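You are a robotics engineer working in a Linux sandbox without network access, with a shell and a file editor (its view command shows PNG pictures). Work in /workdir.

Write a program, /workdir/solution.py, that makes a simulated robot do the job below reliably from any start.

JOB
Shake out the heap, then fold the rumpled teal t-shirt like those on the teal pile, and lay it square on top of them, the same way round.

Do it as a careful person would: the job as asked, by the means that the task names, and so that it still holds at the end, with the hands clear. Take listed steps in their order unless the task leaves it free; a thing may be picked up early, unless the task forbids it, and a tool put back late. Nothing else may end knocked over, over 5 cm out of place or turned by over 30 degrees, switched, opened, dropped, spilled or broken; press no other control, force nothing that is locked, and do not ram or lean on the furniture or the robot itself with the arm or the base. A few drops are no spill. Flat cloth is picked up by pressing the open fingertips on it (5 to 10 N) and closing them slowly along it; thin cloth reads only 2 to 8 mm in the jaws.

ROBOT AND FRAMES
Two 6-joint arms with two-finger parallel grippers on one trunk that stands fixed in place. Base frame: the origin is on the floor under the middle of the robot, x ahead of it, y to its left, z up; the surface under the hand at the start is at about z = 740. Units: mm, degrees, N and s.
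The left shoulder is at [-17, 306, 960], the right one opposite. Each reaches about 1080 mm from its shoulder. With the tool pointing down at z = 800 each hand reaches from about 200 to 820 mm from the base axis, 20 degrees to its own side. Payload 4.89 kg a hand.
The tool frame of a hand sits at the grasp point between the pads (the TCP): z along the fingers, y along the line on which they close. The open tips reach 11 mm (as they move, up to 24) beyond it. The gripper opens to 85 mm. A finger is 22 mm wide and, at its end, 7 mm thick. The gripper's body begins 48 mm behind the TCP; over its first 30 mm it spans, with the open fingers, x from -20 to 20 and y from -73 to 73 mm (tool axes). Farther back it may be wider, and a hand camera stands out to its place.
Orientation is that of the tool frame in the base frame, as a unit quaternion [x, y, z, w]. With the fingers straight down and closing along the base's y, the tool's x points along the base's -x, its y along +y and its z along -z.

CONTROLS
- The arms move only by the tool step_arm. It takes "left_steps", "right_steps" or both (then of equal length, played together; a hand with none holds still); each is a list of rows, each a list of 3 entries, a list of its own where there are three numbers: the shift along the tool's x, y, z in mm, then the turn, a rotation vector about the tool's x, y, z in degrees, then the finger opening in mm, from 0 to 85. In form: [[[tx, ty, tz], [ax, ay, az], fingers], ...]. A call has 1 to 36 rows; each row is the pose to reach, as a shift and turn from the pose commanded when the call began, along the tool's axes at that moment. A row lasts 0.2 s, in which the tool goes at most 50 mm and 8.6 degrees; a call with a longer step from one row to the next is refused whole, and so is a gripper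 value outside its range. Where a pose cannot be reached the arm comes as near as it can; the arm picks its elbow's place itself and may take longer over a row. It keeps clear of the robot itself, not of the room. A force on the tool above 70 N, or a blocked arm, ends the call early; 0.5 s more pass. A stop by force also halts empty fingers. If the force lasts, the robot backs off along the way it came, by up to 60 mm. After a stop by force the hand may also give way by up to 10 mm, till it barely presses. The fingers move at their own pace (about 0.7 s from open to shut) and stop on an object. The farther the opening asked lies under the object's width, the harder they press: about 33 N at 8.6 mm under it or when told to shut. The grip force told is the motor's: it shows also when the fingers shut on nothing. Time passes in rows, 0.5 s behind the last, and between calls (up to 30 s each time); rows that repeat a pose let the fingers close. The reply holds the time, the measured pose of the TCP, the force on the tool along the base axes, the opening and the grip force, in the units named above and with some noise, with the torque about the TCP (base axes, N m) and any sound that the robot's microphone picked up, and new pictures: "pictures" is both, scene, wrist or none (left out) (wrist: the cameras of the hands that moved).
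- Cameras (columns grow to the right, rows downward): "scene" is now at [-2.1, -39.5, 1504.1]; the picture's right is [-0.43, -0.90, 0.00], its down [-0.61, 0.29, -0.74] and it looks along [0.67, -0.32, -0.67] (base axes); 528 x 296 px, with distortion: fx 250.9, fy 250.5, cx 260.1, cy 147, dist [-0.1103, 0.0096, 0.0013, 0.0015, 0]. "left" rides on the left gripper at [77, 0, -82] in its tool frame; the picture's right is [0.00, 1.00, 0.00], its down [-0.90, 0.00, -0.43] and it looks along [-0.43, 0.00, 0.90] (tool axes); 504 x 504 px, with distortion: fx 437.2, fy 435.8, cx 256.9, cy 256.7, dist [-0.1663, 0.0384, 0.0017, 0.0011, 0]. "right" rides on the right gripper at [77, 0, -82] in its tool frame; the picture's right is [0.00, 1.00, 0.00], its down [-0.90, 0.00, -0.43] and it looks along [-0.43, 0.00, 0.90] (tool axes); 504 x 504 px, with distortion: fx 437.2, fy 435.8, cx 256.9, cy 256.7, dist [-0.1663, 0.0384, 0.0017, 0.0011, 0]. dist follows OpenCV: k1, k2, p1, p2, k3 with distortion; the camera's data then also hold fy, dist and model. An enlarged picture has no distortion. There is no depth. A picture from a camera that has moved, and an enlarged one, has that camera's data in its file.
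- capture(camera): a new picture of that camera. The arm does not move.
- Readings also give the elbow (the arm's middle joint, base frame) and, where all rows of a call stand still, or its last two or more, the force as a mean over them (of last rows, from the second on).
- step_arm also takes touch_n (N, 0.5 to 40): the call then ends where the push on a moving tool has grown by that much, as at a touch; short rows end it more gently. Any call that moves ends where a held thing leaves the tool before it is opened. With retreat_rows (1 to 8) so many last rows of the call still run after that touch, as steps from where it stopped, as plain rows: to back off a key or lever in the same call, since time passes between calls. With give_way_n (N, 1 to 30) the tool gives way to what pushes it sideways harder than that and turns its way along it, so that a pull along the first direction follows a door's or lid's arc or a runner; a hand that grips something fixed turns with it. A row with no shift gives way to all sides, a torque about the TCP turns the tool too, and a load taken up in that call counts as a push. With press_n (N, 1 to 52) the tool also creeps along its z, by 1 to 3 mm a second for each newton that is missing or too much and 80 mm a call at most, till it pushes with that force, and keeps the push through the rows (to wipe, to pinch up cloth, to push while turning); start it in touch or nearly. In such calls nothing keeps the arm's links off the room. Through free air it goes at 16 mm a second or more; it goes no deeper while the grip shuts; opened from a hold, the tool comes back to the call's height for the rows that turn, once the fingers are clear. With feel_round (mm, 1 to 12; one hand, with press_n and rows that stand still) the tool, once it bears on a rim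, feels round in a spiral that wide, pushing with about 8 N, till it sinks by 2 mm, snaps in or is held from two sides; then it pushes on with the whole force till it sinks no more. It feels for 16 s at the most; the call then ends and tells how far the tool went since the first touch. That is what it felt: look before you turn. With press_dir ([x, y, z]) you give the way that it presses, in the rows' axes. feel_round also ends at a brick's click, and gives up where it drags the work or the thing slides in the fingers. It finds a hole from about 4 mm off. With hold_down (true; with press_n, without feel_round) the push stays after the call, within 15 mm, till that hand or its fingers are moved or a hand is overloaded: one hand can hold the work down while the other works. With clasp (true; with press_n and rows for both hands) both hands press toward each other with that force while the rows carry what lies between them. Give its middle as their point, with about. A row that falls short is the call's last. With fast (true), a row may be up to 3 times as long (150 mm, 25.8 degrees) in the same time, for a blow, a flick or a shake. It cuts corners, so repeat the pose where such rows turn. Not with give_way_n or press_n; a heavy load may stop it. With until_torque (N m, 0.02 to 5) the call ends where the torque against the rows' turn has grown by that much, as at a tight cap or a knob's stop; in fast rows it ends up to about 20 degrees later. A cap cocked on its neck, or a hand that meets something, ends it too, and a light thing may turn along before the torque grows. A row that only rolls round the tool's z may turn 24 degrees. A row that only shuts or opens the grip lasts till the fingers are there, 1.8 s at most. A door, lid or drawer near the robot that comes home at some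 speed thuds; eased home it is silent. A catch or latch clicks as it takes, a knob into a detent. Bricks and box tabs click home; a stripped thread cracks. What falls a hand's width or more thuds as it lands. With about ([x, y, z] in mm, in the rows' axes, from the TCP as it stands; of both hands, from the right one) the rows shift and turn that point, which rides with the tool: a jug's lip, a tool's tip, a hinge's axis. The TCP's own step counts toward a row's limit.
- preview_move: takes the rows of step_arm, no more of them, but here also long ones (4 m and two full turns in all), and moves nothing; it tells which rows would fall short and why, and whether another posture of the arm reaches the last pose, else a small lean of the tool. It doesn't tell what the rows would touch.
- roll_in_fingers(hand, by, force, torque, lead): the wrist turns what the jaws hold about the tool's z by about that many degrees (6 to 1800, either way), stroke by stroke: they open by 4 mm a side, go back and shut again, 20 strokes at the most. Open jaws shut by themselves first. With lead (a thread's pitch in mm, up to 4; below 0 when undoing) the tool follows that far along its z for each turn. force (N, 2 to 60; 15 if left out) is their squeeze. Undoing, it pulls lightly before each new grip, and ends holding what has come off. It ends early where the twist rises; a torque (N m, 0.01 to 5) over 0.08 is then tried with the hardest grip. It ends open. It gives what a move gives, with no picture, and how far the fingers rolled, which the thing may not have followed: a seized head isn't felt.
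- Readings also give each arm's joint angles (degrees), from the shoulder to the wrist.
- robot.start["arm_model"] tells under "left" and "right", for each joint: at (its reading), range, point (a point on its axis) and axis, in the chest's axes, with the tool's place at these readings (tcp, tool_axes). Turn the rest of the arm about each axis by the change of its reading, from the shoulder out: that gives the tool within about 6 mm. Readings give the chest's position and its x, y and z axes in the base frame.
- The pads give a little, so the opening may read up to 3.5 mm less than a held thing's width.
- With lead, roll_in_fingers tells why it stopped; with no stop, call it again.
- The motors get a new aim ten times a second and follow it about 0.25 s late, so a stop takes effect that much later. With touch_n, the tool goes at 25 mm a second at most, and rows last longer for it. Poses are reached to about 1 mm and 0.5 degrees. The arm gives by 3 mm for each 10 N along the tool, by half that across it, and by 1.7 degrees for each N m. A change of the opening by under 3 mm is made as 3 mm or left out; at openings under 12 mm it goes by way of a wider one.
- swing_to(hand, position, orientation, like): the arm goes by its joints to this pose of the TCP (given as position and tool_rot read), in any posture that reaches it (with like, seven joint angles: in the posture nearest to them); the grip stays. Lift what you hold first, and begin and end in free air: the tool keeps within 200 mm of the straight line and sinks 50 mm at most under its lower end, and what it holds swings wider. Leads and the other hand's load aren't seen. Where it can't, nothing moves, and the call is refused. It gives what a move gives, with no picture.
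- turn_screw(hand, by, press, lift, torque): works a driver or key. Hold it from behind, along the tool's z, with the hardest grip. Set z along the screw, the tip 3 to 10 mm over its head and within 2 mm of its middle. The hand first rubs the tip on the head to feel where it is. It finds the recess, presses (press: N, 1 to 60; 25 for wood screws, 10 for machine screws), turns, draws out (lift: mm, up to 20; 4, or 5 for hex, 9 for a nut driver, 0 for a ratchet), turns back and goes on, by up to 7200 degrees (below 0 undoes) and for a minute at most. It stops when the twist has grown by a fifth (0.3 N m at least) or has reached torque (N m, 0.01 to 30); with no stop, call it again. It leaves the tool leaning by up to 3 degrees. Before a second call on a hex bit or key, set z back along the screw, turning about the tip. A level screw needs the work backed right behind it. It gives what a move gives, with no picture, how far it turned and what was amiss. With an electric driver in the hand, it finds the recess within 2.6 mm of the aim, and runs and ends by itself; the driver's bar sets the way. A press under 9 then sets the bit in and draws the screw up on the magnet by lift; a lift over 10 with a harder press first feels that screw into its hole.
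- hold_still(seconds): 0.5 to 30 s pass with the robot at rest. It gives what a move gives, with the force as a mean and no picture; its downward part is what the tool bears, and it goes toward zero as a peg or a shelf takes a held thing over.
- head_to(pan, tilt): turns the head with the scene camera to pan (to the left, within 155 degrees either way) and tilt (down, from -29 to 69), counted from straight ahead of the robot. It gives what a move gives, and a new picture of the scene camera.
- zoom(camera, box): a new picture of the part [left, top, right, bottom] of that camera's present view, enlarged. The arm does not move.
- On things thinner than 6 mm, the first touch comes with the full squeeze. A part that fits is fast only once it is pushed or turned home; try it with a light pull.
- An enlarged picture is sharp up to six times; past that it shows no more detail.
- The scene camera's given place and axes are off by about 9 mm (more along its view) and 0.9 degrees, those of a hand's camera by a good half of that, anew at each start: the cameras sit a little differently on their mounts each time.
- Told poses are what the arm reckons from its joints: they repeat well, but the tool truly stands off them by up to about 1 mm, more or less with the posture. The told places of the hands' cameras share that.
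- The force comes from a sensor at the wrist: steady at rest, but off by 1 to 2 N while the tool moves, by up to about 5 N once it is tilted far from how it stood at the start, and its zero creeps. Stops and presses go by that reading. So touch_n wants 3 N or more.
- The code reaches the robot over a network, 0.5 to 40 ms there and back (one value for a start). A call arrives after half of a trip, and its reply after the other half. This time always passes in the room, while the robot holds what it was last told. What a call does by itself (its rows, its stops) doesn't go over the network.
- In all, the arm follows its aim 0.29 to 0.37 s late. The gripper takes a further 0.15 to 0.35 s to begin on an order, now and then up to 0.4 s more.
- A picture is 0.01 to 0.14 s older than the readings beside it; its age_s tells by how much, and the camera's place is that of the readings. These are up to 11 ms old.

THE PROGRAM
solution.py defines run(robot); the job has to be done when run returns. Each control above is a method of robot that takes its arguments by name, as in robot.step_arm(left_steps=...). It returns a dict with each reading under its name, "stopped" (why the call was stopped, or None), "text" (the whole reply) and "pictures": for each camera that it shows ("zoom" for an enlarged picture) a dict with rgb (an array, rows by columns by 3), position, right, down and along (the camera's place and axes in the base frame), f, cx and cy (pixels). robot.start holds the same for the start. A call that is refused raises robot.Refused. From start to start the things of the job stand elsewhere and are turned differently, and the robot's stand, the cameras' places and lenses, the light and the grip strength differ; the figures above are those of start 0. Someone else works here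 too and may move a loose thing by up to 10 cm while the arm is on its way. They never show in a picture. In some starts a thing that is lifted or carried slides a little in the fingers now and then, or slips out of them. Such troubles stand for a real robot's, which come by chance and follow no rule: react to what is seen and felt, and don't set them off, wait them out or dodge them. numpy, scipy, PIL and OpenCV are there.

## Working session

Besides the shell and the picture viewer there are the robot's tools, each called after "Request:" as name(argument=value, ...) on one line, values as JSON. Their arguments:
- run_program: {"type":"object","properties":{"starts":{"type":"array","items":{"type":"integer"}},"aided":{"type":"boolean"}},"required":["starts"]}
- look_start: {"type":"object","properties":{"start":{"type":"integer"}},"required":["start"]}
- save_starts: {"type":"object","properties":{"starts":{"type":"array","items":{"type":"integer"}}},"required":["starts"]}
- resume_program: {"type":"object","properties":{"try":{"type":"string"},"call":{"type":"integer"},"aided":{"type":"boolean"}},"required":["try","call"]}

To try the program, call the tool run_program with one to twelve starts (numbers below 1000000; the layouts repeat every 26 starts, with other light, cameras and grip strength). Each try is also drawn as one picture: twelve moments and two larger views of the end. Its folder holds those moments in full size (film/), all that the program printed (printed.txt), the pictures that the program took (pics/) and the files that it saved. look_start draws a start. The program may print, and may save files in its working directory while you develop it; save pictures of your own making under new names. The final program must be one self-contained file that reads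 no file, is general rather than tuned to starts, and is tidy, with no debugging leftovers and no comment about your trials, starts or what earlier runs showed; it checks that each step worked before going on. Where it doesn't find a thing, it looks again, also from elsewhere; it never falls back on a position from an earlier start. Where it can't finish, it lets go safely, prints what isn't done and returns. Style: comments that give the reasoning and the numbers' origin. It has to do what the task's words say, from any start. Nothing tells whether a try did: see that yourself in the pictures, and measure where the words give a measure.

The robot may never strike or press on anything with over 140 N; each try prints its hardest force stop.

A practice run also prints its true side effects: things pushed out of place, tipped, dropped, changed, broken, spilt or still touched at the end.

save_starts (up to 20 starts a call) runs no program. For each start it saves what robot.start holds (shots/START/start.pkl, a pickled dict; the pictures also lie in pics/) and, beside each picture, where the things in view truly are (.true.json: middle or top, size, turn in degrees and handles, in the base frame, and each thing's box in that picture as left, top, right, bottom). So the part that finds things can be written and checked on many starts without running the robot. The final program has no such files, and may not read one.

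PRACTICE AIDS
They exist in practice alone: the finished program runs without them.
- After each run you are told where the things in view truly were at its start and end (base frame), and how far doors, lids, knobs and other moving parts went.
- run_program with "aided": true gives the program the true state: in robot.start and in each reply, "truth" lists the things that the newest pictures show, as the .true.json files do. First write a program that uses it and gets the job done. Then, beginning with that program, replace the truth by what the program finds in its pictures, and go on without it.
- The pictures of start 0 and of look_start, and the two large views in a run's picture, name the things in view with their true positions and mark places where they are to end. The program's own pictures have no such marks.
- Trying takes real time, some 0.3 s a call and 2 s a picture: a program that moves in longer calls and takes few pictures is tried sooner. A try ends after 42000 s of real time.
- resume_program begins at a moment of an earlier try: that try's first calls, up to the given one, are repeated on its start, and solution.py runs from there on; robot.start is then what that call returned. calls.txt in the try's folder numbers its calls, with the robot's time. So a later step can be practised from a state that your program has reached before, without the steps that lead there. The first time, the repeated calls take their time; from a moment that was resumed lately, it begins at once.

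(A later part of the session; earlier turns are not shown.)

View /workdir/view/a.png

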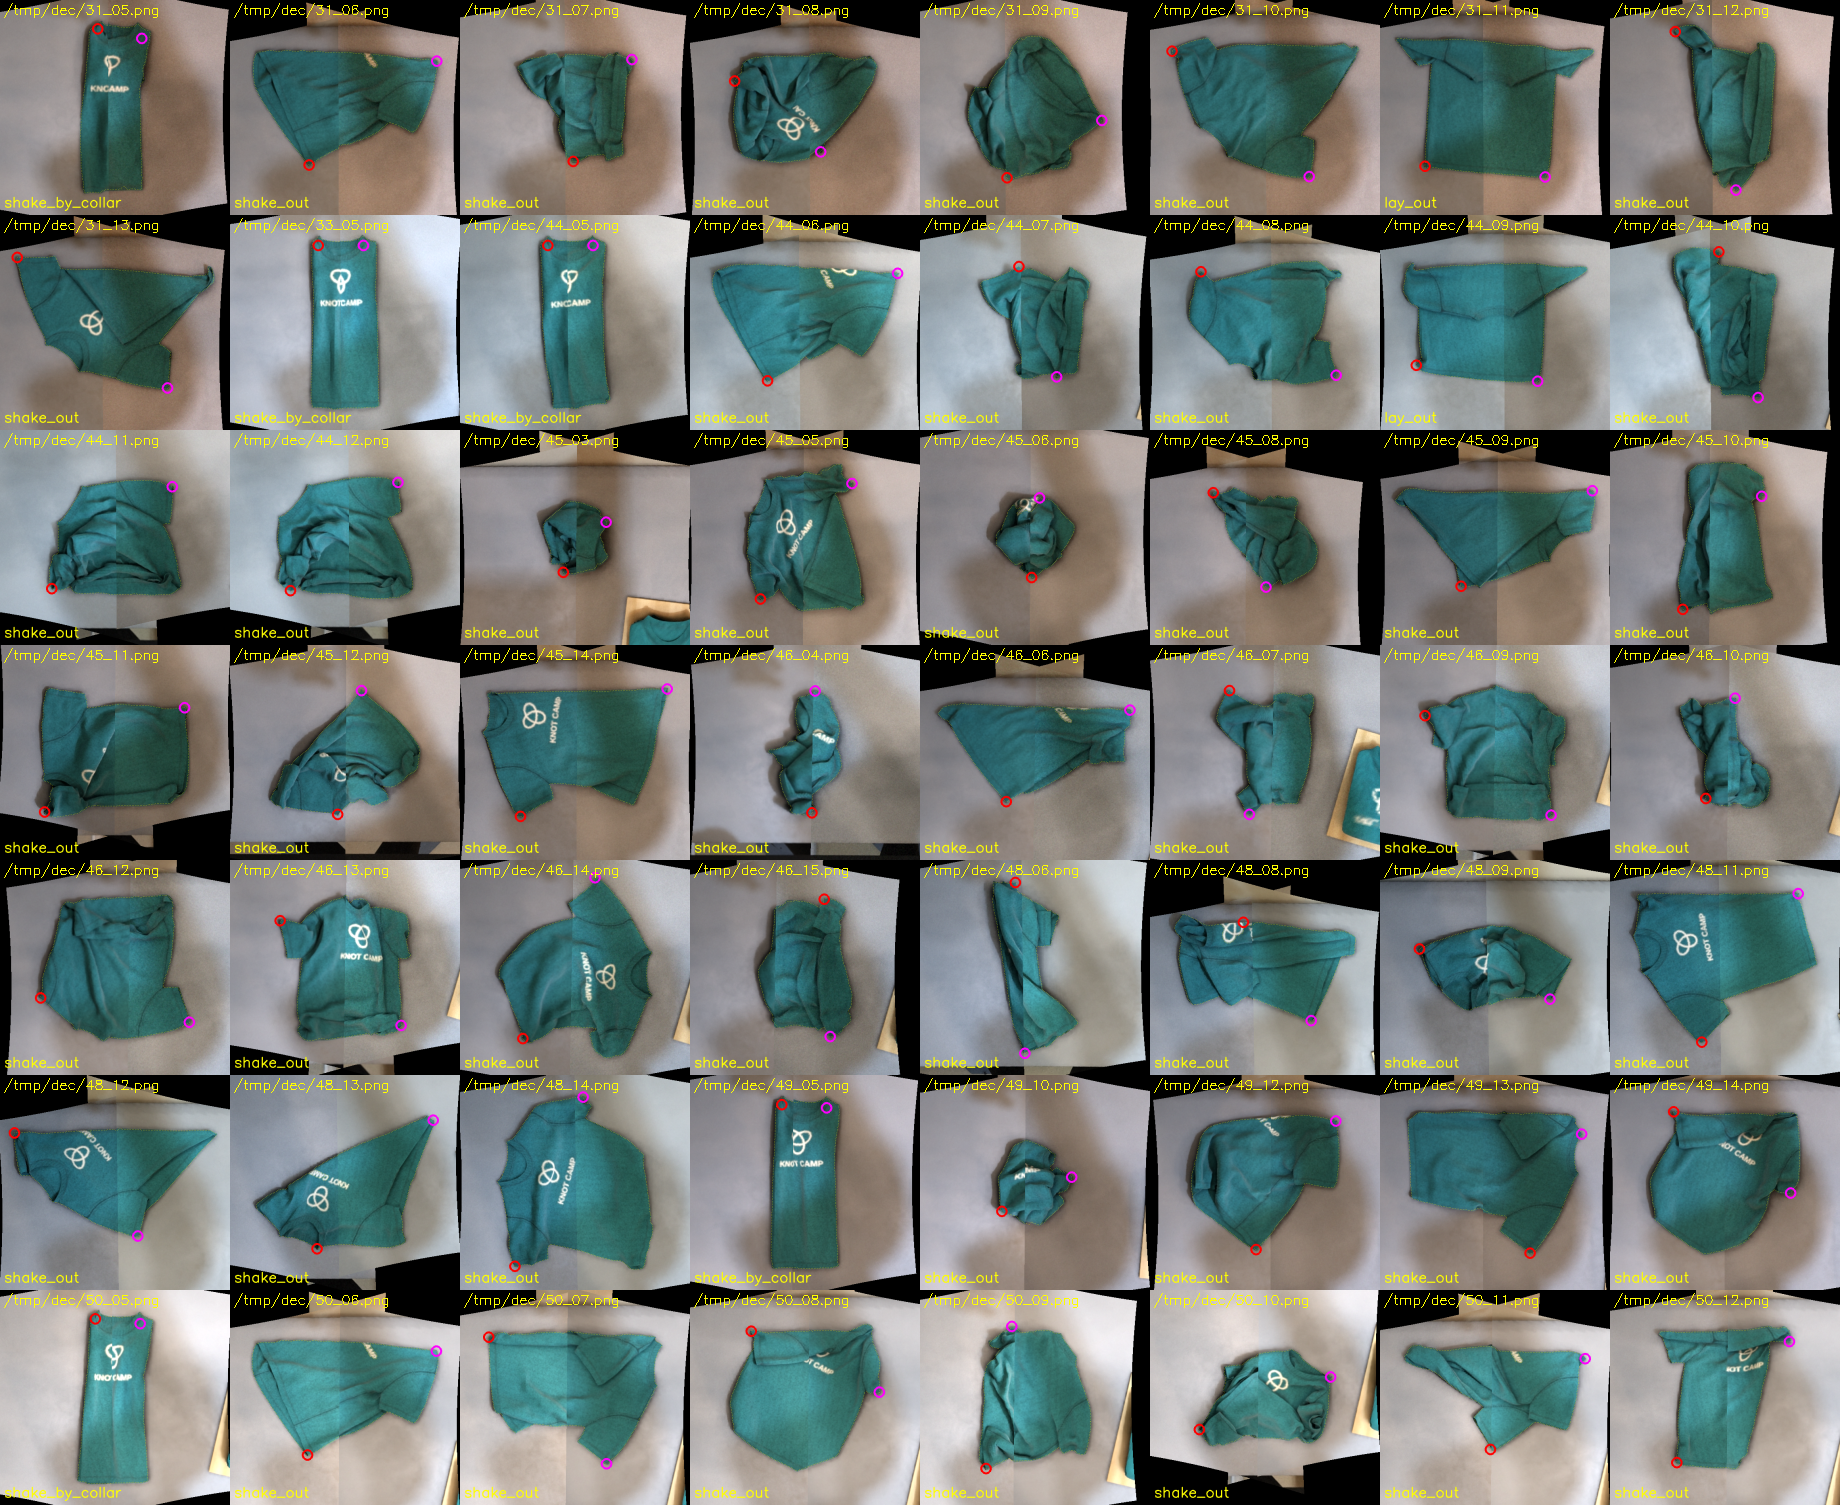

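```bash
cd /workdir; ls; ls dev; wc -l dev/*.py; cat dev/build.sh dev/final.sh
```

```text
dev
dev_v1
dev_v2
dev_v3
dev_v4
pics
runs
shots
solution.py
start0
view
base.py
build.sh
decide.py
e1.py
e2.py
e3.py
e4.py
e5.py
final.sh
fing.py
hems.py
judge.py
mock.py
mont.py
p1_vision.py
p2_motion.py
p3_job.py
p4_run.py
p8_starts.py
p9_debug.py
probe.py
sheet.py
t1.py
variants.py
vis.py
   129 dev/base.py
    26 dev/decide.py
    20 dev/e1.py
    21 dev/e2.py
    18 dev/e3.py
    57 dev/e4.py
    30 dev/e5.py
    29 dev/fing.py
    11 dev/hems.py
    22 dev/judge.py
    80 dev/mock.py
    17 dev/mont.py
   372 dev/p1_vision.py
   155 dev/p2_motion.py
   587 dev/p3_job.py
     5 dev/p4_run.py
     2 dev/p8_starts.py
   127 dev/p9_debug.py
    24 dev/probe.py
    10 dev/sheet.py
    24 dev/t1.py
    19 dev/variants.py
    28 dev/vis.py
  1813 total
cd /workdir; cat dev/p1_vision.py dev/p2_motion.py dev/p3_job.py dev/p8_starts.py dev/variants.py dev/p9_debug.py > ${1:-solution.py}
cd /workdir; cat dev/p1_vision.py dev/p2_motion.py dev/p3_job.py dev/p4_run.py > ${1:-solution.py}
```

```bash
cd /workdir; cat dev/p1_vision.py
```

```text
"""Shake out a rumpled t-shirt, fold it like those on the pile and lay it on top of them.

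Plan
  1. Take the heap by two corners, pull it taut, shake it and lay it down: the hem comes free.
  2. Take the hem and lay the shirt out face up, its collar away from the robot.
  3. For each side, lift the line of the fold till the side hangs free, and lay it back down
     on top of that side. This leaves a strip as wide as the pile, the sleeves underneath.
  4. Lift the strip where it is to be folded across, so that it hangs double, and draw it onto
     the pile with the collar half uppermost.
Every step ends with a look, and what is seen decides the next step; so a slip or a shirt that
someone has moved only costs a repeat. Units: mm, degrees, N; base frame.
"""
import cv2
import numpy as np
from scipy.ndimage import gaussian_filter1d, maximum_filter1d
from scipy.optimize import least_squares
from scipy.spatial.transform import Rotation as Rot

HANDS = ('left', 'right')
SIDE = {'left': 1, 'right': -1}          # sign of y on each hand's side
UP = np.array([0.0, 0.0, 1.0])

# The work place, measured in the scene camera's picture: a table in the corner of a room.
TABLE = 740.0
TABLE_AREA = (190, 890, -890, 590)       # x from, x to (back wall), y from, y to (left wall)

# The garment, measured lying flat.
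SHIRT_WIDTH = 316.0
SHIRT_LENGTH = 428.0                     # hem to collar
ARMPIT = 255.0                           # from the hem
CUFF_SPAN = 480.0                        # with the sleeves spread; pulled taut they span 510
COLLAR_TIPS = 106                        # between the two ends of the collar, its highest points
PRINT_MIDDLE = 290.0                     # from the hem; the print covers some 3500 square mm
OPEN_SIDE = 0.44 * SHIRT_WIDTH           # a side that reaches farther from the axis is not yet folded
SHIRT_AREA = 140e3                       # of its outline, in square mm


class Setback(Exception):
    """A step did not work; the shirt has to be looked at afresh."""


def unit(degrees):
    return np.array([np.cos(np.radians(degrees)), np.sin(np.radians(degrees))])


def bearing(v):
    return float(np.degrees(np.arctan2(v[1], v[0])))


def wrap(degrees):
    return (degrees + 180) % 360 - 180


def leftward(v):
    return np.array([-v[1], v[0]])


# ------------------------------------------------------------------------------------ seeing

class Camera:
    """One picture with its lens and its pose, corrected by the mount's error if that is known."""

    def __init__(self, pic, mount=None, clear_rows=None):
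        self.rgb = pic['rgb']
        self.lens = np.array([[pic['f'], 0, pic['cx']], [0, pic.get('fy', pic['f']), pic['cy']], [0, 0, 1]])
        self.dist = np.array(pic.get('dist', [0] * 5), float)
        self.axes = np.array([pic['right'], pic['down'], pic['along']], float).T
        self.place = np.array(pic['position'], float)
        self.rows = clear_rows or len(self.rgb)      # below these, a hand camera sees its fingers
        if mount is not None:
            self.place = self.place + self.axes @ mount[:3]
            self.axes = self.axes @ Rot.from_rotvec(mount[3:], degrees=True).as_matrix()

    def pixels(self, points):
        """Columns and rows of base points; off the picture for those behind or far aside."""
        q = (points - self.place) @ self.axes
        x, y = q[..., 0] / np.maximum(q[..., 2], 1), q[..., 1] / np.maximum(q[..., 2], 1)
        k1, k2, p1, p2, _ = self.dist
        r2 = x * x + y * y
        gain = 1 + k1 * r2 + k2 * r2 * r2
        u = self.lens[0, 2] + self.lens[0, 0] * (x * gain + 2 * p1 * x * y + p2 * (r2 + 2 * x * x))
        v = self.lens[1, 2] + self.lens[1, 1] * (y * gain + 2 * p2 * x * y + p1 * (r2 + 2 * y * y))
        return np.where(r2 < 2.5, u, -9).astype(np.float32), np.where(r2 < 2.5, v, -9).astype(np.float32)

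    def slopes(self, pixels):
        """Right and down per unit of depth for these pixels, free of distortion."""
        return cv2.undistortPoints(np.asarray(pixels, float).reshape(-1, 1, 2), self.lens, self.dist)[:, 0]

    def behind(self, points, z):
        """Where the lines of sight through these points meet the level z."""
        d = points - self.place
        return (self.place + d * (z - self.place[2]) / d[..., 2:])[..., :2]


def tealness(rgb):
    """Green over red, which shade hardly changes: 0.3 to 0.45 on the cloth, about 0 on the table."""
    rgb = rgb.astype(np.float32)
    return (rgb[..., 1] - rgb[..., 0]) / (rgb[..., 1] + rgb[..., 0] + 10)


TEAL = 0.14                              # under half way: the cloth pales at its rounded edges

# Innermost and topmost point of either open fingertip in a hand camera's axes, from the gripper's size.
FINGERTIPS = np.array([[-43.3, 36, 120.6], [-46, 21.2, 112.4], [43.3, 36, 120.6], [46, 21.2, 112.4]])
MOUNT_PLAY = np.array([3, 3, 5, 0.35, 0.35, 0.35])   # how far off a hand camera is said to sit
PIXEL = 0.0023                           # one pixel of a hand camera as a slope


def see_fingertips(pic):
    """The slopes at which the open fingertips show, and the rows above them; None if unclear."""
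    cam = Camera(pic)
    rgb = cv2.GaussianBlur(cam.rgb, (0, 0), 0.8)
    light = rgb.max(axis=2)
    dark = (light < 0.5 * np.median(light[200:290])) & (tealness(rgb) < TEAL)
    dark[:290] = False                   # the tips show at about row 335, give or take 35
    labels = cv2.connectedComponents(cv2.morphologyEx(dark.astype(np.uint8), cv2.MORPH_OPEN, np.ones((5, 5))))[1]
    seen, top = [], len(rgb)
    for side, corner in ((-1, labels[440:, :60]), (1, labels[440:, -60:])):
        if not corner.any():
            return None
        rows, cols = np.nonzero(labels == np.bincount(corner[corner > 0]).argmax())
        slopes = cam.slopes(np.c_[cols, rows])
        seen += [side * np.sort(side * slopes[:, 0])[7], np.sort(slopes[:, 1])[5]]
        top = min(top, rows.min())
    return np.array(seen), int(top) - 6


def mount_misfit(mount, seen):
    """How badly a mount error (shift, turn) explains the fingertips, and how unlikely it is."""
    q = (FINGERTIPS - mount[:3]) @ Rot.from_rotvec(mount[3:], degrees=True).as_matrix()
    expected = np.array([q[0, 0], q[1, 1], q[2, 0], q[3, 1]]) / q[:, 2]
    return np.r_[(expected - seen) / (1.5 * PIXEL), mount / MOUNT_PLAY]


class Shape:
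    """A patch of teal seen from above: its outline (anticlockwise, a point each mm) and its print."""

    def __init__(self, outline, print_points, whole, cut):
        self.outline = outline
        self.print = print_points        # one point for each square mm of the white print
        self.whole = whole               # False if it runs out of the pictures
        self.cut = cut                   # for each point: the pile or a picture's edge ends the patch here
        moments = cv2.moments(outline.astype(np.float32))
        self.area = moments['m00']
        self.middle = np.array([moments['m10'], moments['m01']]) / self.area

    def bend(self, reach):
        """At each point: the inner angle between chords of that reach, and the way inward."""
        ahead = np.roll(self.outline, -reach, axis=0) - self.outline
        back = np.roll(self.outline, reach, axis=0) - self.outline
        start = np.degrees(np.arctan2(ahead[:, 1], ahead[:, 0]))
        inner = (np.degrees(np.arctan2(back[:, 1], back[:, 0])) - start) % 360
        return inner, wrap(start + inner / 2)

    def corners(self, widest=130):
        """Corners as dicts: index, place, way inward, angle, and angle at the very tip."""
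        inner, inward = self.bend(22)
        tip, _ = self.bend(7)
        both = inner + tip
        best = np.min([np.roll(both, k) for k in range(-20, 21)], axis=0)
        return [dict(index=i, place=self.outline[i], inward=inward[i], angle=inner[i], tip=tip[i])
                for i in np.nonzero((both == best) & (inner < widest) & ~maximum_filter1d(self.cut, 9, mode='wrap'))[0]]


def top_view(cams, area, z, hide=None):
    """A map of area = (x from, to, y from, to) at the level z, a pixel to the mm, and what of it was seen.

    Each spot is read from the camera that looks down on it most steeply. hide lists the corners
    of something solid, the pile, whose picture is blacked out.
    """
    xs, ys = np.arange(area[0], area[1], dtype=np.float32), np.arange(area[2], area[3], dtype=np.float32)
    grid = np.dstack([*np.meshgrid(xs, ys), np.full((len(ys), len(xs)), z, np.float32)])
    rgb, steepest = np.zeros(grid.shape, np.float32), np.zeros(grid.shape[:2])
    for cam in cams:
        u, v = cam.pixels(grid)
        steep = (cam.place[2] - z) / np.linalg.norm(grid - cam.place, axis=2)
        use = (u > 1) & (u < cam.rgb.shape[1] - 2) & (v > 1) & (v < cam.rows - 2) & (steep > steepest)
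        view = cv2.GaussianBlur(cv2.remap(cam.rgb, u, v, cv2.INTER_LINEAR, borderMode=cv2.BORDER_REPLICATE), (0, 0), 1)
        if hide is not None:
            cv2.fillConvexPoly(view, cv2.convexHull((cam.behind(hide, z) - [xs[0], ys[0]]).astype(np.int32)), (0, 0, 0))
        rgb[use], steepest[use] = view[use], steep[use]
    return rgb, steepest > 0


def shapes(cams, area, z, hide=None, least=2500):
    """The teal patches in a top view that cover at least so many square mm, the largest first."""
    rgb, seen = top_view(cams, area, z, hide)
    teal, light = tealness(rgb), rgb[..., 0]
    blue = (rgb[..., 2] - rgb[..., 1]) / (rgb[..., 2] + rgb[..., 1] + 1)
    origin = np.array([area[0], area[2]], float)
    unseen = cv2.erode(seen.astype(np.uint8), np.ones((5, 5)), borderValue=0) == 0
    blank = cv2.dilate((rgb.max(axis=2) == 0).astype(np.uint8), np.ones((7, 7))) > 0
    mask = cv2.morphologyEx((teal > TEAL).astype(np.uint8), cv2.MORPH_OPEN, np.ones((3, 3)))
    mask = cv2.morphologyEx(mask, cv2.MORPH_CLOSE, np.ones((5, 5)))
    found = []
    for contour in cv2.findContours(mask, cv2.RETR_EXTERNAL, cv2.CHAIN_APPROX_NONE)[0]:
        if cv2.contourArea(contour) < least:
            continue
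        inside = cv2.drawContours(np.zeros_like(mask), [contour], 0, 1, -1) > 0
        if np.median((teal - blue)[inside]) < 0.18:  # the cloth gives 0.23 or more, the robot's blue caps 0.15 at most
            continue
        points = contour[:, 0].astype(float)
        if cv2.contourArea(contour, oriented=True) < 0:
            points = points[::-1]
        points = np.mean([np.roll(points, k, axis=0) for k in range(-2, 3)], axis=0)
        run = np.r_[0, np.cumsum(np.linalg.norm(np.diff(points, axis=0), axis=1))]
        outline = np.c_[[np.interp(np.arange(run[-1]), run, points[:, k]) for k in (0, 1)]].T + origin
        white = inside & (teal < TEAL) & (light > 2 * np.median(light[inside]))
        white &= cv2.erode(inside.astype(np.uint8), np.ones((7, 7))) > 0
        cut = blank[tuple(np.round(outline - origin).astype(int).T[::-1])]
        found.append(Shape(outline, np.argwhere(white)[:, ::-1] + origin, not (inside & unseen).any(), cut))
    return sorted(found, key=lambda shape: -shape.area)


def shift_of(shape, cam, xy, z, hide, reach=20):
    """How far the shape's outline near xy lies from where it was, as a close view shows it.

    Also gives the part of the view that even then does not match. Along a straight edge nothing
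    can be told, so a shift costs a little.
    """
    x, y = np.round(xy).astype(int)
    rgb, seen = top_view([cam], (x - 90, x + 91, y - 90, y + 91), z, hide)
    now = np.where(tealness(rgb) > TEAL, 1, -1) * seen
    then = np.full((181 + 2 * reach,) * 2, -1, np.float32)
    cv2.fillPoly(then, [np.round(shape.outline - [x - 90 - reach, y - 90 - reach]).astype(np.int32)], 1)
    wrong = (seen.sum() - cv2.matchTemplate(then, now.astype(np.float32), cv2.TM_CCORR)) / 2
    shifts = reach - np.indices(wrong.shape)[::-1].reshape(2, -1).T
    best = np.argmin(wrong.ravel() + 1.5 * (shifts ** 2).sum(axis=1))
    return shifts[best].astype(float), wrong.ravel()[best] / max(seen.sum(), 1)


def around(xy, half):
    """The part of the table within half a side of xy (a little more where cloth stands up before a wall)."""
    return (int(max(xy[0] - half, TABLE_AREA[0] - 20)), int(min(xy[0] + half, TABLE_AREA[1] + 40)),
            int(max(xy[1] - half, TABLE_AREA[2])), int(min(xy[1] + half, TABLE_AREA[3] + 20)))


class Frame:
    """Axes on the table that lie along a garment: (s, w) = toward the collar, to the left of that."""

    def __init__(self, origin, along):
        self.origin = np.asarray(origin, float)
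        self.along = along / np.linalg.norm(along)
        self.across = leftward(self.along)

    def of(self, xy):
        return (np.asarray(xy) - self.origin) @ np.c_[self.along, self.across]

    def at(self, s, w):
        return self.origin + s * self.along + w * self.across


def line_fit(points):
    """Slope and offset of w over s, fitted once more without the worst fifth (puckers, stray corners)."""
    fit = np.polyfit(*points.T, 1)
    off = np.abs(np.polyval(fit, points[:, 0]) - points[:, 1])
    return np.polyfit(*points[off <= np.percentile(off, 80)].T, 1)


class Oblong:
    """A folded garment's outline as an oblong: a frame at its middle, its length and its width."""

    def __init__(self, shape, along):
        frame = Frame(shape.middle, along)
        for _ in range(3):               # turn the frame till both long edges lie evenly about it
            p = frame.of(shape.outline)
            low, high = p[:, 0].min(), p[:, 0].max()
            flanks = p[(p[:, 0] > low + 25) & (p[:, 0] < high - 45)]     # the shoulders slope over 45 mm
            left, right = line_fit(flanks[flanks[:, 1] > 0]), line_fit(flanks[flanks[:, 1] < 0])
            slope, offset = (left + right) / 2
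            frame = Frame(frame.at((low + high) / 2, offset), frame.along + slope * frame.across)
        p = frame.of(shape.outline)
        self.shape, self.frame = shape, frame
        self.length, self.width = np.ptp(p[:, 0]), left[1] - right[1]
        sides = np.where(p[:, 1] > 0, p[:, 1] - np.polyval(left, p[:, 0]), np.polyval(right, p[:, 0]) - p[:, 1])
        self.overhang = sides.max()      # how far anything stands out beyond the straight sides


def find_hem(shape):
    """The two corners of the hem, in the outline's order, or None.

    The hem is the one straight edge of the body's width from which two straight sides run off at
    right angles; at the top the sleeves spoil that. Folds can look much the same, so a tucked-in
    corner is forgiven only when nearly all of the shirt shows.
    """
    if shape.area < 0.64 * SHIRT_AREA:   # hung from the cuffs, it shows three quarters
        return None
    best, least, count = None, 60 if shape.area > 0.85 * SHIRT_AREA else 28, len(shape.outline)
    corners = shape.corners(140)
    for a in corners:
        for b in corners:
            chord = b['place'] - a['place']
            width, between = np.linalg.norm(chord), (b['index'] - a['index']) % count
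            if not 0.8 * SHIRT_WIDTH < width < 1.12 * SHIRT_WIDTH or between > 1.25 * SHIRT_WIDTH:
                continue
            p = Frame(a['place'], chord).of(np.roll(shape.outline, -a['index'], axis=0))
            sides = p[-130], p[(between + 130) % count] - [width, 0]     # half way up to the armpits
            flaw = np.abs(p[:between, 1]).max() + sum(abs(side[0]) for side in sides) / 2 + abs(width - SHIRT_WIDTH) / 3
            if flaw < least and min(side[1] for side in sides) > 95:
                best, least = (a, b), flaw
    return best


def collar_of(shape, frame):
    """The point midway between the collar's two tips, which stand out at the far end of the frame."""
    p = frame.of(shape.outline)
    column = np.round(p[:, 1] - p[:, 1].min()).astype(int)
    top = np.full(column.max() + 1, p[:, 0].max() - 60)
    np.maximum.at(top, column, p[:, 0])
    both = gaussian_filter1d(maximum_filter1d(top, 3), 3)
    both = (both[COLLAR_TIPS:] + both[:-COLLAR_TIPS]) / 2
    return frame.at(both.max() + 2, p[:, 1].min() + np.argmax(both) + COLLAR_TIPS / 2)


def find_collar(shape):
    """A frame at the collar if that points away from the robot, with the print below it; else None."""
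    if len(shape.print) < 1500:
        return None
    mark = shape.print.mean(axis=0)
    frame = Frame(mark, unit(0))
    for _ in range(3):
        collar = collar_of(shape, frame)
        frame = Frame(collar, collar - mark)
    fits = abs(np.linalg.norm(collar - mark) - (SHIRT_LENGTH - PRINT_MIDDLE)) < 20 and abs(bearing(frame.along)) < 30
    return frame if fits else None


class Spread:
    """A shape read as the shirt with its collar away from the robot, its sides open or folded under.

    The frame starts at the middle of the hem. straight tells whether the reading fits: the shirt
    lies face up at its full length, with a straight hem.
    """

    def __init__(self, shape):
        self.shape, self.straight = shape, False
        frame = Frame(shape.middle, unit(0))
        for _ in range(3):
            p = frame.of(shape.outline)
            foot = p[:, 0].min()
            # Between the hem's corners, which may be tucked in, and the sleeves.
            body = p[(p[:, 0] > foot + 60) & (p[:, 0] < foot + 0.8 * ARMPIT)]
            if min((body[:, 1] > 0).sum(), (body[:, 1] < 0).sum()) < 50:
                return
            edges = {side: line_fit(body[side * body[:, 1] > 0]) for side in (1, -1)}
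            middle = np.polyval(edges[1] + edges[-1], foot) / 2
            hem = p[(p[:, 0] < foot + 60) & (np.abs(p[:, 1] - middle) < 55)]
            if len(hem) < 50:
                return
            hem_line = line_fit(hem[:, ::-1])
            slope = np.median([edges[1][0], edges[-1][0], -hem_line[0]])
            last, frame = frame, Frame(frame.origin, frame.along + slope * frame.across)
        collar = collar_of(shape, last)
        top, axis = last.of(collar)
        # A side that is still open lies half a width from the axis, which fixes the axis best.
        waist = foot + ARMPIT / 2
        halves = {side: side * (np.polyval(edge, waist) - axis) for side, edge in edges.items()}
        aside = [axis + side * (half - SHIRT_WIDTH / 2) for side, half in halves.items() if half > OPEN_SIDE]
        along = collar - last.at(waist, np.mean(aside)) if aside else frame.along
        self.length = top - np.polyval(hem_line, axis)
        self.frame = Frame(collar - self.length * along / np.linalg.norm(along), along)
        self.reach = {side: (side * self.frame.of(shape.outline)[:, 1]).max() for side in (1, -1)}
        mark = self.frame.of(shape.print).mean(axis=0) if len(shape.print) > 1000 else np.zeros(2)
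        self.straight = (abs(self.length - SHIRT_LENGTH) < 17 and abs(bearing(along)) < 20
                         and np.linalg.norm(mark - [PRINT_MIDDLE, 0]) < 35
                         and max(halves.values()) < 0.57 * SHIRT_WIDTH and abs(hem_line[0]) < 0.15
                         and np.abs(np.polyval(hem_line, hem[:, 1]) - hem[:, 0]).max() < 10)

    def end(self, sign, w):
        """s of the shoulder (+1) or the hem (-1) just inward of w."""
        p = self.frame.of(self.shape.outline)
        return sign * (sign * p[np.abs(p[:, 1] - 0.9 * w) < 8, 0]).max()
```

```bash
cd /workdir; cat dev/p2_motion.py; cat dev/p4_run.py dev/p8_starts.py dev/variants.py dev/p9_debug.py
```

```text
# ------------------------------------------------------------------------------------ moving

TIP = 24.0                               # nearly shut, the fingers end this far beyond the TCP
SHOULDER = {'left': np.array([60.0, 420, 960]), 'right': np.array([60.0, -420, 960])}   # on the first axes
ARM_SPAN = 805.0                         # upper arm and forearm are 817 long (the arm model), less a reserve
ARM_FOLDED = 165.0                       # what they span with the elbow at the end of its range, and a reserve


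class Pose:
    """Where the fingertips are, how the hand is turned, and its opening.

    yaw is the way that the hand's camera faces (the fingers close across it); lean is the level
    way in which the fingers point, as long as they are degrees off the vertical. A pose is one
    vector, so that poses can be blended without the wrist taking a short cut over its limit.
    """

    def __init__(self, tip, yaw, lean=(0, 0), jaw=0):
        self.v = np.array([*tip, yaw, *lean, jaw], float)
        self.tip, self.lean = self.v[:3], self.v[4:6]
        self.yaw, self.jaw = self.v[3], self.v[6]

    def but(self, xy=None, z=None, yaw=None, lean=None, jaw=None):
        return Pose([*(self.tip[:2] if xy is None else xy), self.tip[2] if z is None else z],
                    self.yaw if yaw is None else yaw, self.lean if lean is None else lean,
                    self.jaw if jaw is None else jaw)

    def raised(self, by):
        return self.but(z=self.tip[2] + by)

    def toward(self, other, part):
        v = self.v + part * (other.v - self.v)
        return Pose(v[:3], v[3], v[4:6], other.jaw)

    def rot(self):
        return (Rot.from_rotvec([self.lean[1], -self.lean[0], 0], degrees=True)
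                * Rot.from_euler('z', self.yaw, degrees=True) * Rot.from_quat([0, 1, 0, 0]))

    def tcp(self):
        return self.tip - TIP * self.rot().apply(UP)


def heading(hand, xy):
    return bearing(np.asarray(xy)[:2] - SHOULDER[hand][:2])


def wrist_point(hand, pose):
    """The end of the forearm. From the arm model: the wrist's middle lies 242 mm behind the TCP,
    134 mm inward of the arm's plane and 100 mm beyond the forearm's end."""
    along = pose.rot().apply(UP)
    middle = pose.tcp() - 242 * along - SHOULDER[hand]
    turn = bearing(middle) + SIDE[hand] * np.degrees(np.arcsin(min(1, 134 / np.hypot(*middle[:2]))))
    normal = np.r_[leftward(unit(turn)), 0]
    link = np.cross(along, normal)
    end = middle - 100 * link / np.linalg.norm(link)
    return SHOULDER[hand] + end - normal * (end @ normal)


def in_reach(hand, pose):
    """True if the arm gets there with its wrist (60 mm in radius) and hand (up to 70) clear of the walls."""
    end = wrist_point(hand, pose)
    middle = pose.tcp() - 242 * pose.rot().apply(UP)
    camera = pose.tcp() + pose.rot().apply([77, 0, -82])
    return (ARM_FOLDED < np.linalg.norm(end - SHOULDER[hand]) < ARM_SPAN and np.hypot(*(middle - SHOULDER[hand])[:2]) > 255
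            and abs(pose.yaw - heading(hand, end)) < 165 and end[1] < TABLE_AREA[3] - 65
            and max(middle[0] + 65, pose.tip[0] + 50, camera[0] + 30) < TABLE_AREA[1]
            and max(middle[1] + 65, pose.tip[1] + 50, camera[1] + 30) < TABLE_AREA[3])


def reaching(hand, pose):
    """The pose, with the fingers pointed away from the shoulder or toward it as far as the arm's reach asks."""
    outward = unit(heading(hand, pose.tip))
    for _ in range(20):
        span = np.linalg.norm(wrist_point(hand, pose) - SHOULDER[hand])
        if span > ARM_SPAN:
            pose = pose.but(lean=pose.lean + 2 * outward)
        elif span < ARM_FOLDED or np.hypot(*(pose.tcp() - 242 * pose.rot().apply(UP) - SHOULDER[hand])[:2]) < 255:
            pose = pose.but(lean=pose.lean - 2 * outward)
    return pose


class Arms:
    """Moves the hands through poses given in the base frame."""

    def __init__(self, robot):
        self.robot = robot
        self.reply = robot.start
        self.pose = {}
        for hand in HANDS:
            opening = self.reply[hand + '_opening']
            self.pose[hand] = self.measured(hand, heading(hand, self.reply[hand + '_position']),
                                            min(opening, 85) if opening > 15 else 0)

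    def measured(self, hand, near_yaw, jaw):
        rot = Rot.from_quat(self.reply[hand + '_tool_rot'])
        along = rot.apply(UP)
        lean = np.degrees(np.arccos(np.clip(-along[2], -1, 1))) * unit(bearing(along))
        yaw = bearing((Rot.from_rotvec([-lean[1], lean[0], 0], degrees=True) * rot).apply([-1, 0, 0]))
        return Pose(self.reply[hand + '_position'] + TIP * along, near_yaw + wrap(yaw - near_yaw), lean, jaw)

    def opening(self, hand):
        return self.reply[hand + '_opening']

    def holds(self, hand):
        return self.pose[hand].jaw == 0 and self.opening(hand) > 0.5     # one ply reads 0.7 mm, empty jaws 0

    def span(self):
        return np.linalg.norm(self.pose['left'].tip - self.pose['right'].tip)

    def play(self, rows, look=False, **options):
        """Runs one pose a row for each hand given. Raises Setback if they don't get there."""
        count = len(next(iter(rows.values())))
        for first in range(0, count, 36):
            call = dict(options)
            for hand, poses in rows.items():
                back, tcp = self.pose[hand].rot().inv(), self.pose[hand].tcp()
                call[hand + '_steps'] = [[back.apply(p.tcp() - tcp).tolist(), (back * p.rot()).as_rotvec(degrees=True).tolist(),
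                                          float(p.jaw)] for p in poses[first:first + 36]]
            if look and first + 36 >= count:
                call['pictures'] = 'wrist'
            self.reply = self.robot.step_arm(**call)
            short = False
            for hand, poses in rows.items():
                aim = poses[first:first + 36][-1]
                jaw = self.pose[hand].jaw if self.reply['stopped'] else aim.jaw
                got = self.measured(hand, aim.yaw, jaw)
                off = np.linalg.norm(got.tip - aim.tip)
                if 'press_n' in options:             # the aim now lies deeper: 3 mm for 10 N
                    self.pose[hand] = aim.but(z=got.tip[2] - 0.3 * max(0, self.reply[hand + '_ft_force'][2]))
                else:
                    self.pose[hand] = got if self.reply['stopped'] or off > 12 else aim
                    short |= off > 12
            if self.reply['stopped'] and 'touch_n' in options:
                return
            if self.reply['stopped'] or short:
                raise Setback(self.reply['stopped'] or 'an arm fell short')

    def move(self, paths, stride=47.0, look=False, **options):
        """Goes through each hand's poses in straight lines, the hands in step, stride mm a row at most."""
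        paths = {hand: path if isinstance(path, list) else [path] for hand, path in paths.items()}
        rows, at = {hand: [] for hand in paths}, dict(self.pose)
        for goals in zip(*paths.values()):
            count = 1
            for hand, goal in zip(paths, goals):
                turn = abs(goal.yaw - at[hand].yaw), np.linalg.norm(goal.lean - at[hand].lean)
                count = max(count, np.linalg.norm(goal.tip - at[hand].tip) / stride, np.hypot(*turn) / 8)
            count = int(np.ceil(count))
            for hand, goal in zip(paths, goals):
                rows[hand] += [at[hand].toward(goal, (k + 1) / count) for k in range(count)]
                at[hand] = goal
        if look:                         # a picture may be 0.14 s old: be at rest by then
            for hand in paths:
                rows[hand].append(at[hand])
        self.play(rows, look, **options)


def run(robot):
    amiss = Job(robot).do()
    print('Not done: %s.' % amiss if amiss else 'The shirt lies folded on the pile.')

HEAPS = [[752.0, -382.0], [669.0, -367.0], [672.0, -384.0], [696.0, -459.0], [746.0, -452.0], [709.0, -354.0], [724.0, -357.0], [651.0, -469.0], [732.0, -418.0], [751.0, -403.0], [761.0, -390.0], [732.0, -434.0], [734.0, -442.0], [710.0, -346.0], [653.0, -448.0], [754.0, -437.0], [700.0, -474.0], [651.0, -451.0], [739.0, -353.0], [683.0, -470.0], [685.0, -469.0], [694.0, -348.0], [745.0, -386.0], [725.0, -441.0], [688.0, -357.0], [670.0, -466.0]]
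G1 = dict(DRAW_FROM=(1.12, 0.96), DRAW=((0.92, 0.86), (0.7, 0.66), (0.4, 0.42), (0.15, 0.2)))
G2 = dict(DRAW_FROM=(1.2, 0.9), DRAW=((0.98, 0.78), (0.72, 0.6), (0.42, 0.4), (0.15, 0.19)))
OFF = dict(HEM_FLAP=((0.72, 0.57), (0.35, 0.27)))
WIDE = dict(CREASE_INSET=(1, 4))
VARIANTS = {
 4: dict(),
 5: dict(G1),
 7: dict(G2),
 12: dict(**OFF, **WIDE),
 16: dict(**G1, **OFF, **WIDE, STRIP_SPREAD=50.0),
 17: dict(**G2, **OFF, **WIDE, STRIP_SPREAD=64.0, TOE_IN=18.0),
 18: dict(G1, TOE_IN=18.0, redo=True, cap=340),
 19: dict(G2, STRIP_SPREAD=50.0, cap=340, faults=(('shake_and_lay', 1, 1, ('left',), 0),)),
 20: dict(**G1, **WIDE, cap=340, faults=(('lay_out', 1, 1, ('right',), 0.6),)),
 22: dict(**G2, **WIDE, cap=340, faults=(('fold_side', 2, 2, ('left',), 0),)),
 23: dict(TOE_IN=18.0, cap=340, faults=(('put_on_pile', 1, 2, ('left',), 0),)),
 24: dict(G1, cap=340, faults=(('put_on_pile', 1, 3, ('right',), 0.5),)),
}
for v in VARIANTS.values(): v.setdefault('cap', 340)


# ================= practice layer (not in the final program)
import time, pickle, traceback
T0 = time.time()
V, NV, JOB, FIRED, WHERE = {}, [0], [None], set(), []
np.set_printoptions(precision=1, suppress=True, linewidth=200)
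class Enough(BaseException): pass
def note(*a):
    print(*[round(float(x), 1) if isinstance(x, (float, np.floating)) else x for x in a])
def state(job, tag):
    r = job.arms.reply
    print('[%s] real %d t %.0f' % (tag, time.time() - T0, r['t']), *['%s z%.1f F%.1f o%.1f g%.0f' % (h[0].upper(), r[h + '_position'][2], r[h + '_ft_force'][2], r[h + '_opening'], r[h + '_grasp_force']) for h in HANDS])
def truth(job, r=None):
    for t in (r or job.arms.reply).get('truth', []):
        if t['name'] == 'teal t-shirt':
            print('    truth', {k: (np.array(v, int).tolist() if k in ('own_corners', 'corners', 'neck', 'centre') else v) for k, v in t.items() if k not in ('name', 'box')})
def piles(job, r=None, tag=''):
    print('    piles', tag, [(t['centre'], t.get('yaw')) for t in (r or job.arms.reply).get('truth', []) if t['name'] != 'teal t-shirt'])
def debug_view(job, shape, xy, z=None, half=(270, 290)):
    NV[0] += 1
    cams = [job.hand_camera(h) for h in HANDS if h in job.arms.reply['pictures']]
    xs = np.arange(xy[0] + half[0], xy[0] - half[0], -1.); ys = np.arange(xy[1] + half[1], xy[1] - half[1], -1.)
    Y, X = np.meshgrid(ys, xs); G = np.dstack([X, Y, np.full_like(X, z or TABLE + 3)])
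    im = np.zeros(G.shape, np.uint8); best = np.zeros(X.shape)
    for c in cams:
        u, v = c.pixels(G); st = 1 / np.linalg.norm(G - c.place, axis=2)
        use = (u > 0) & (u < 503) & (v > 0) & (v < c.rows) & (st > best)
        im[use] = cv2.remap(c.rgb, u, v, cv2.INTER_LINEAR)[use]; best[use] = st[use]
    im = cv2.convertScaleAbs(im[:, :, ::-1], alpha=1.4)
    if shape is not None:
        for p in shape.outline[::4]:
            cv2.circle(im, (int(round(ys[0] - p[1])), int(round(xs[0] - p[0]))), 0, (0, 255, 255))
        pickle.dump((shape.outline, shape.print, shape.whole, shape.cut), open('shape%02d.pkl' % NV[0], 'wb'))
    if z and z > 770:
        for p in job.pile.shape.outline[::4]:
            cv2.circle(im, (int(round(ys[0] - p[1])), int(round(xs[0] - p[0]))), 0, (0, 0, 255))
    cv2.imwrite('top%02d.png' % NV[0], im)
def debug_scene(job, p=None, R=100):
    NV[0] += 1
    if p is None:
        p = np.mean([job.arms.pose[h].tip for h in HANDS], axis=0); p[2] = max(760, p[2] - 100)
    c = Camera(dict(position=[-4, 0, 1492], right=[0, -1, 0], down=[-.766, 0, -.643], along=[.643, 0, -.766], f=251, cx=260, cy=147, rgb=np.zeros((296, 528, 3)), dist=[-.11, .01, 0, 0, 0]))
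    u, v = [float(x) for x in c.pixels(np.asarray(p, float))]
    H = int(R * .7); u = np.clip(u, R, 528 - R); v = np.clip(v, H, 296 - H)
    r = job.robot.zoom(camera='scene', box=[int(u - R), int(v - H), int(u + R), int(v + H)])
    cv2.imwrite('side%02d.png' % NV[0], r['pictures']['zoom']['rgb'][:, :, ::-1])
    return r
def wrap_method(name, before=None, after=None):
    inner = getattr(Job, name)
    def outer(job, *a, **k):
        if job.arms.reply['t'] > V.get('cap', 420): raise Enough()
        WHERE.append([name, 0])
        try:
            if before: before(job, *a, **k)
            r = inner(job, *a, **k)
            if after:
                r2 = after(job, r, *a, **k)
                if r2 is not None: r = r2
            return r
        finally:
            WHERE.pop()
    setattr(Job, name, outer)
def after_survey(job, shape, xy, z=3):
    debug_view(job, shape, (shape.outline.min(0) + shape.outline.max(0)) / 2, TABLE + z); state(job, 'survey %d' % NV[0]); truth(job)
    sp = Spread(shape)
    if hasattr(sp, 'reach'):
        q = sp.frame.of(shape.outline)
        prof = lambda sd: np.array([(sd * q[np.abs(q[:, 0] - s) < 4, 1]).max() if (np.abs(q[:, 0] - s) < 4).any() else 0 for s in (20, 100, 200, 270, 330, 375)]).round()
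        note('    spread', sp.straight, sp.length, sp.frame.origin, bearing(sp.frame.along), 'L', prof(1), 'R', prof(-1), 'hem', bool(find_hem(shape)))
    else: note('    not spread; hem', bool(find_hem(shape)), 'area', shape.area)
def after_stack(job, shape):
    debug_view(job, shape, job.pile.frame.origin, job.pile_top + PACKET - 8, (170, 150)); state(job, 'stack %d' % NV[0]); truth(job); piles(job)
    note('    excess', job.excess(shape).ravel(), 'overhang', Oblong(shape, job.pile.frame.along).overhang, 'collar', job.pile.frame.of(collar_of(shape, job.pile.frame)), 'print', len(shape.print))
def after_pile(job, pile, *a):
    note('pile', pile.frame.origin, bearing(pile.frame.along), pile.width, pile.length, 'top', job.pile_top, 'print', len(pile.shape.print)); piles(job)
def before_follow(job, stages, **k):
    owner = [w for w in WHERE[:-1] if w[0] in STEPS][-1]; owner[1] += 1
    COUNT[owner[0]] = COUNT.get(owner[0], 0) + (owner[1] == 1)
    key = (owner[0], COUNT[owner[0]], owner[1])
    for fault in V.get('faults', ()):
        if fault[:3] == key and fault not in FIRED:
            FIRED.add(fault); hands, part = fault[3:]
            n = int(len(stages) * part)
            if n: job.arms.move({h: [s[h] for s in stages[:n]] for h in stages[0]})
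            del stages[:n]
            print('FAULT', fault)
            job.arms.move({h: [job.arms.pose[h].but(jaw=j) for j in (30, 30, 30, 30, 30, 0, 0, 0, 0)] for h in hands})
            state(job, 'fault'); debug_scene(job, R=130)
            job.check_hold(HANDS)
def after_follow(job, r, stages, **k):
    owner = [w for w in WHERE[:-1] if w[0] in STEPS][-1]
    if owner[0] == 'put_on_pile' and owner[1] >= 2 and V.get('watch', True):
        piles(job, debug_scene(job), 'follow %d' % owner[1])
def after_inspect(job, r):
    note('inspect', r)
    if V.get('redo') and 'redo' not in FIRED:
        FIRED.add('redo'); return 'of a test'
def after_shift(shape, cam, xy, z, hide, reach=20, inner=shift_of):
    r = inner(shape, cam, xy, z, hide, reach); note('    shift', xy.round(), r[0], 100 * r[1]); return r
shift_of = after_shift
COUNT = {}
STEPS = ('shake_out', 'shake_and_lay', 'draw_nearer', 'shake_by_collar', 'lay_out', 'fold_side', 'put_on_pile', 'take_off_pile', 'square_up', 'find_shirt', 'put_down')
for name in STEPS:
    wrap_method(name, before=lambda job, *a, name=name: note('>>', name, 't', job.arms.reply['t'], *[x for x in a if isinstance(x, int)]))
wrap_method('survey', after=after_survey)
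wrap_method('look_at_stack', after=after_stack)
wrap_method('measure_pile', after=after_pile)
wrap_method('pinch', after=lambda job, r, *a, **k: state(job, 'pinched'))
wrap_method('follow', before_follow, after_follow)
wrap_method('inspect', after=after_inspect)
wrap_method('find_shirt', after=lambda job, shape: debug_view(job, shape, shape.middle))
def layout_of(robot):
    for t in robot.start.get('truth', []):
        if t['name'] == 'teal t-shirt':
            return int(np.argmin(np.linalg.norm(np.array(HEAPS) - t['centre'][:2], axis=1)))
def run(robot):
    k = layout_of(robot); V.update(VARIANTS.get(k, {})); print('layout', k, V)
    globals().update({a: b for a, b in V.items() if a.isupper()})
    job = Job(robot)
    try:
        print('RESULT', job.do())
        debug_scene(job, [*job.pile.frame.origin, 800], 60)
    except (Exception, Enough):
        print(traceback.format_exc()[-700:], job.arms.reply['text'][:600])
    state(job, 'end')
    for _ in range(40): print(' ' * 100)
```

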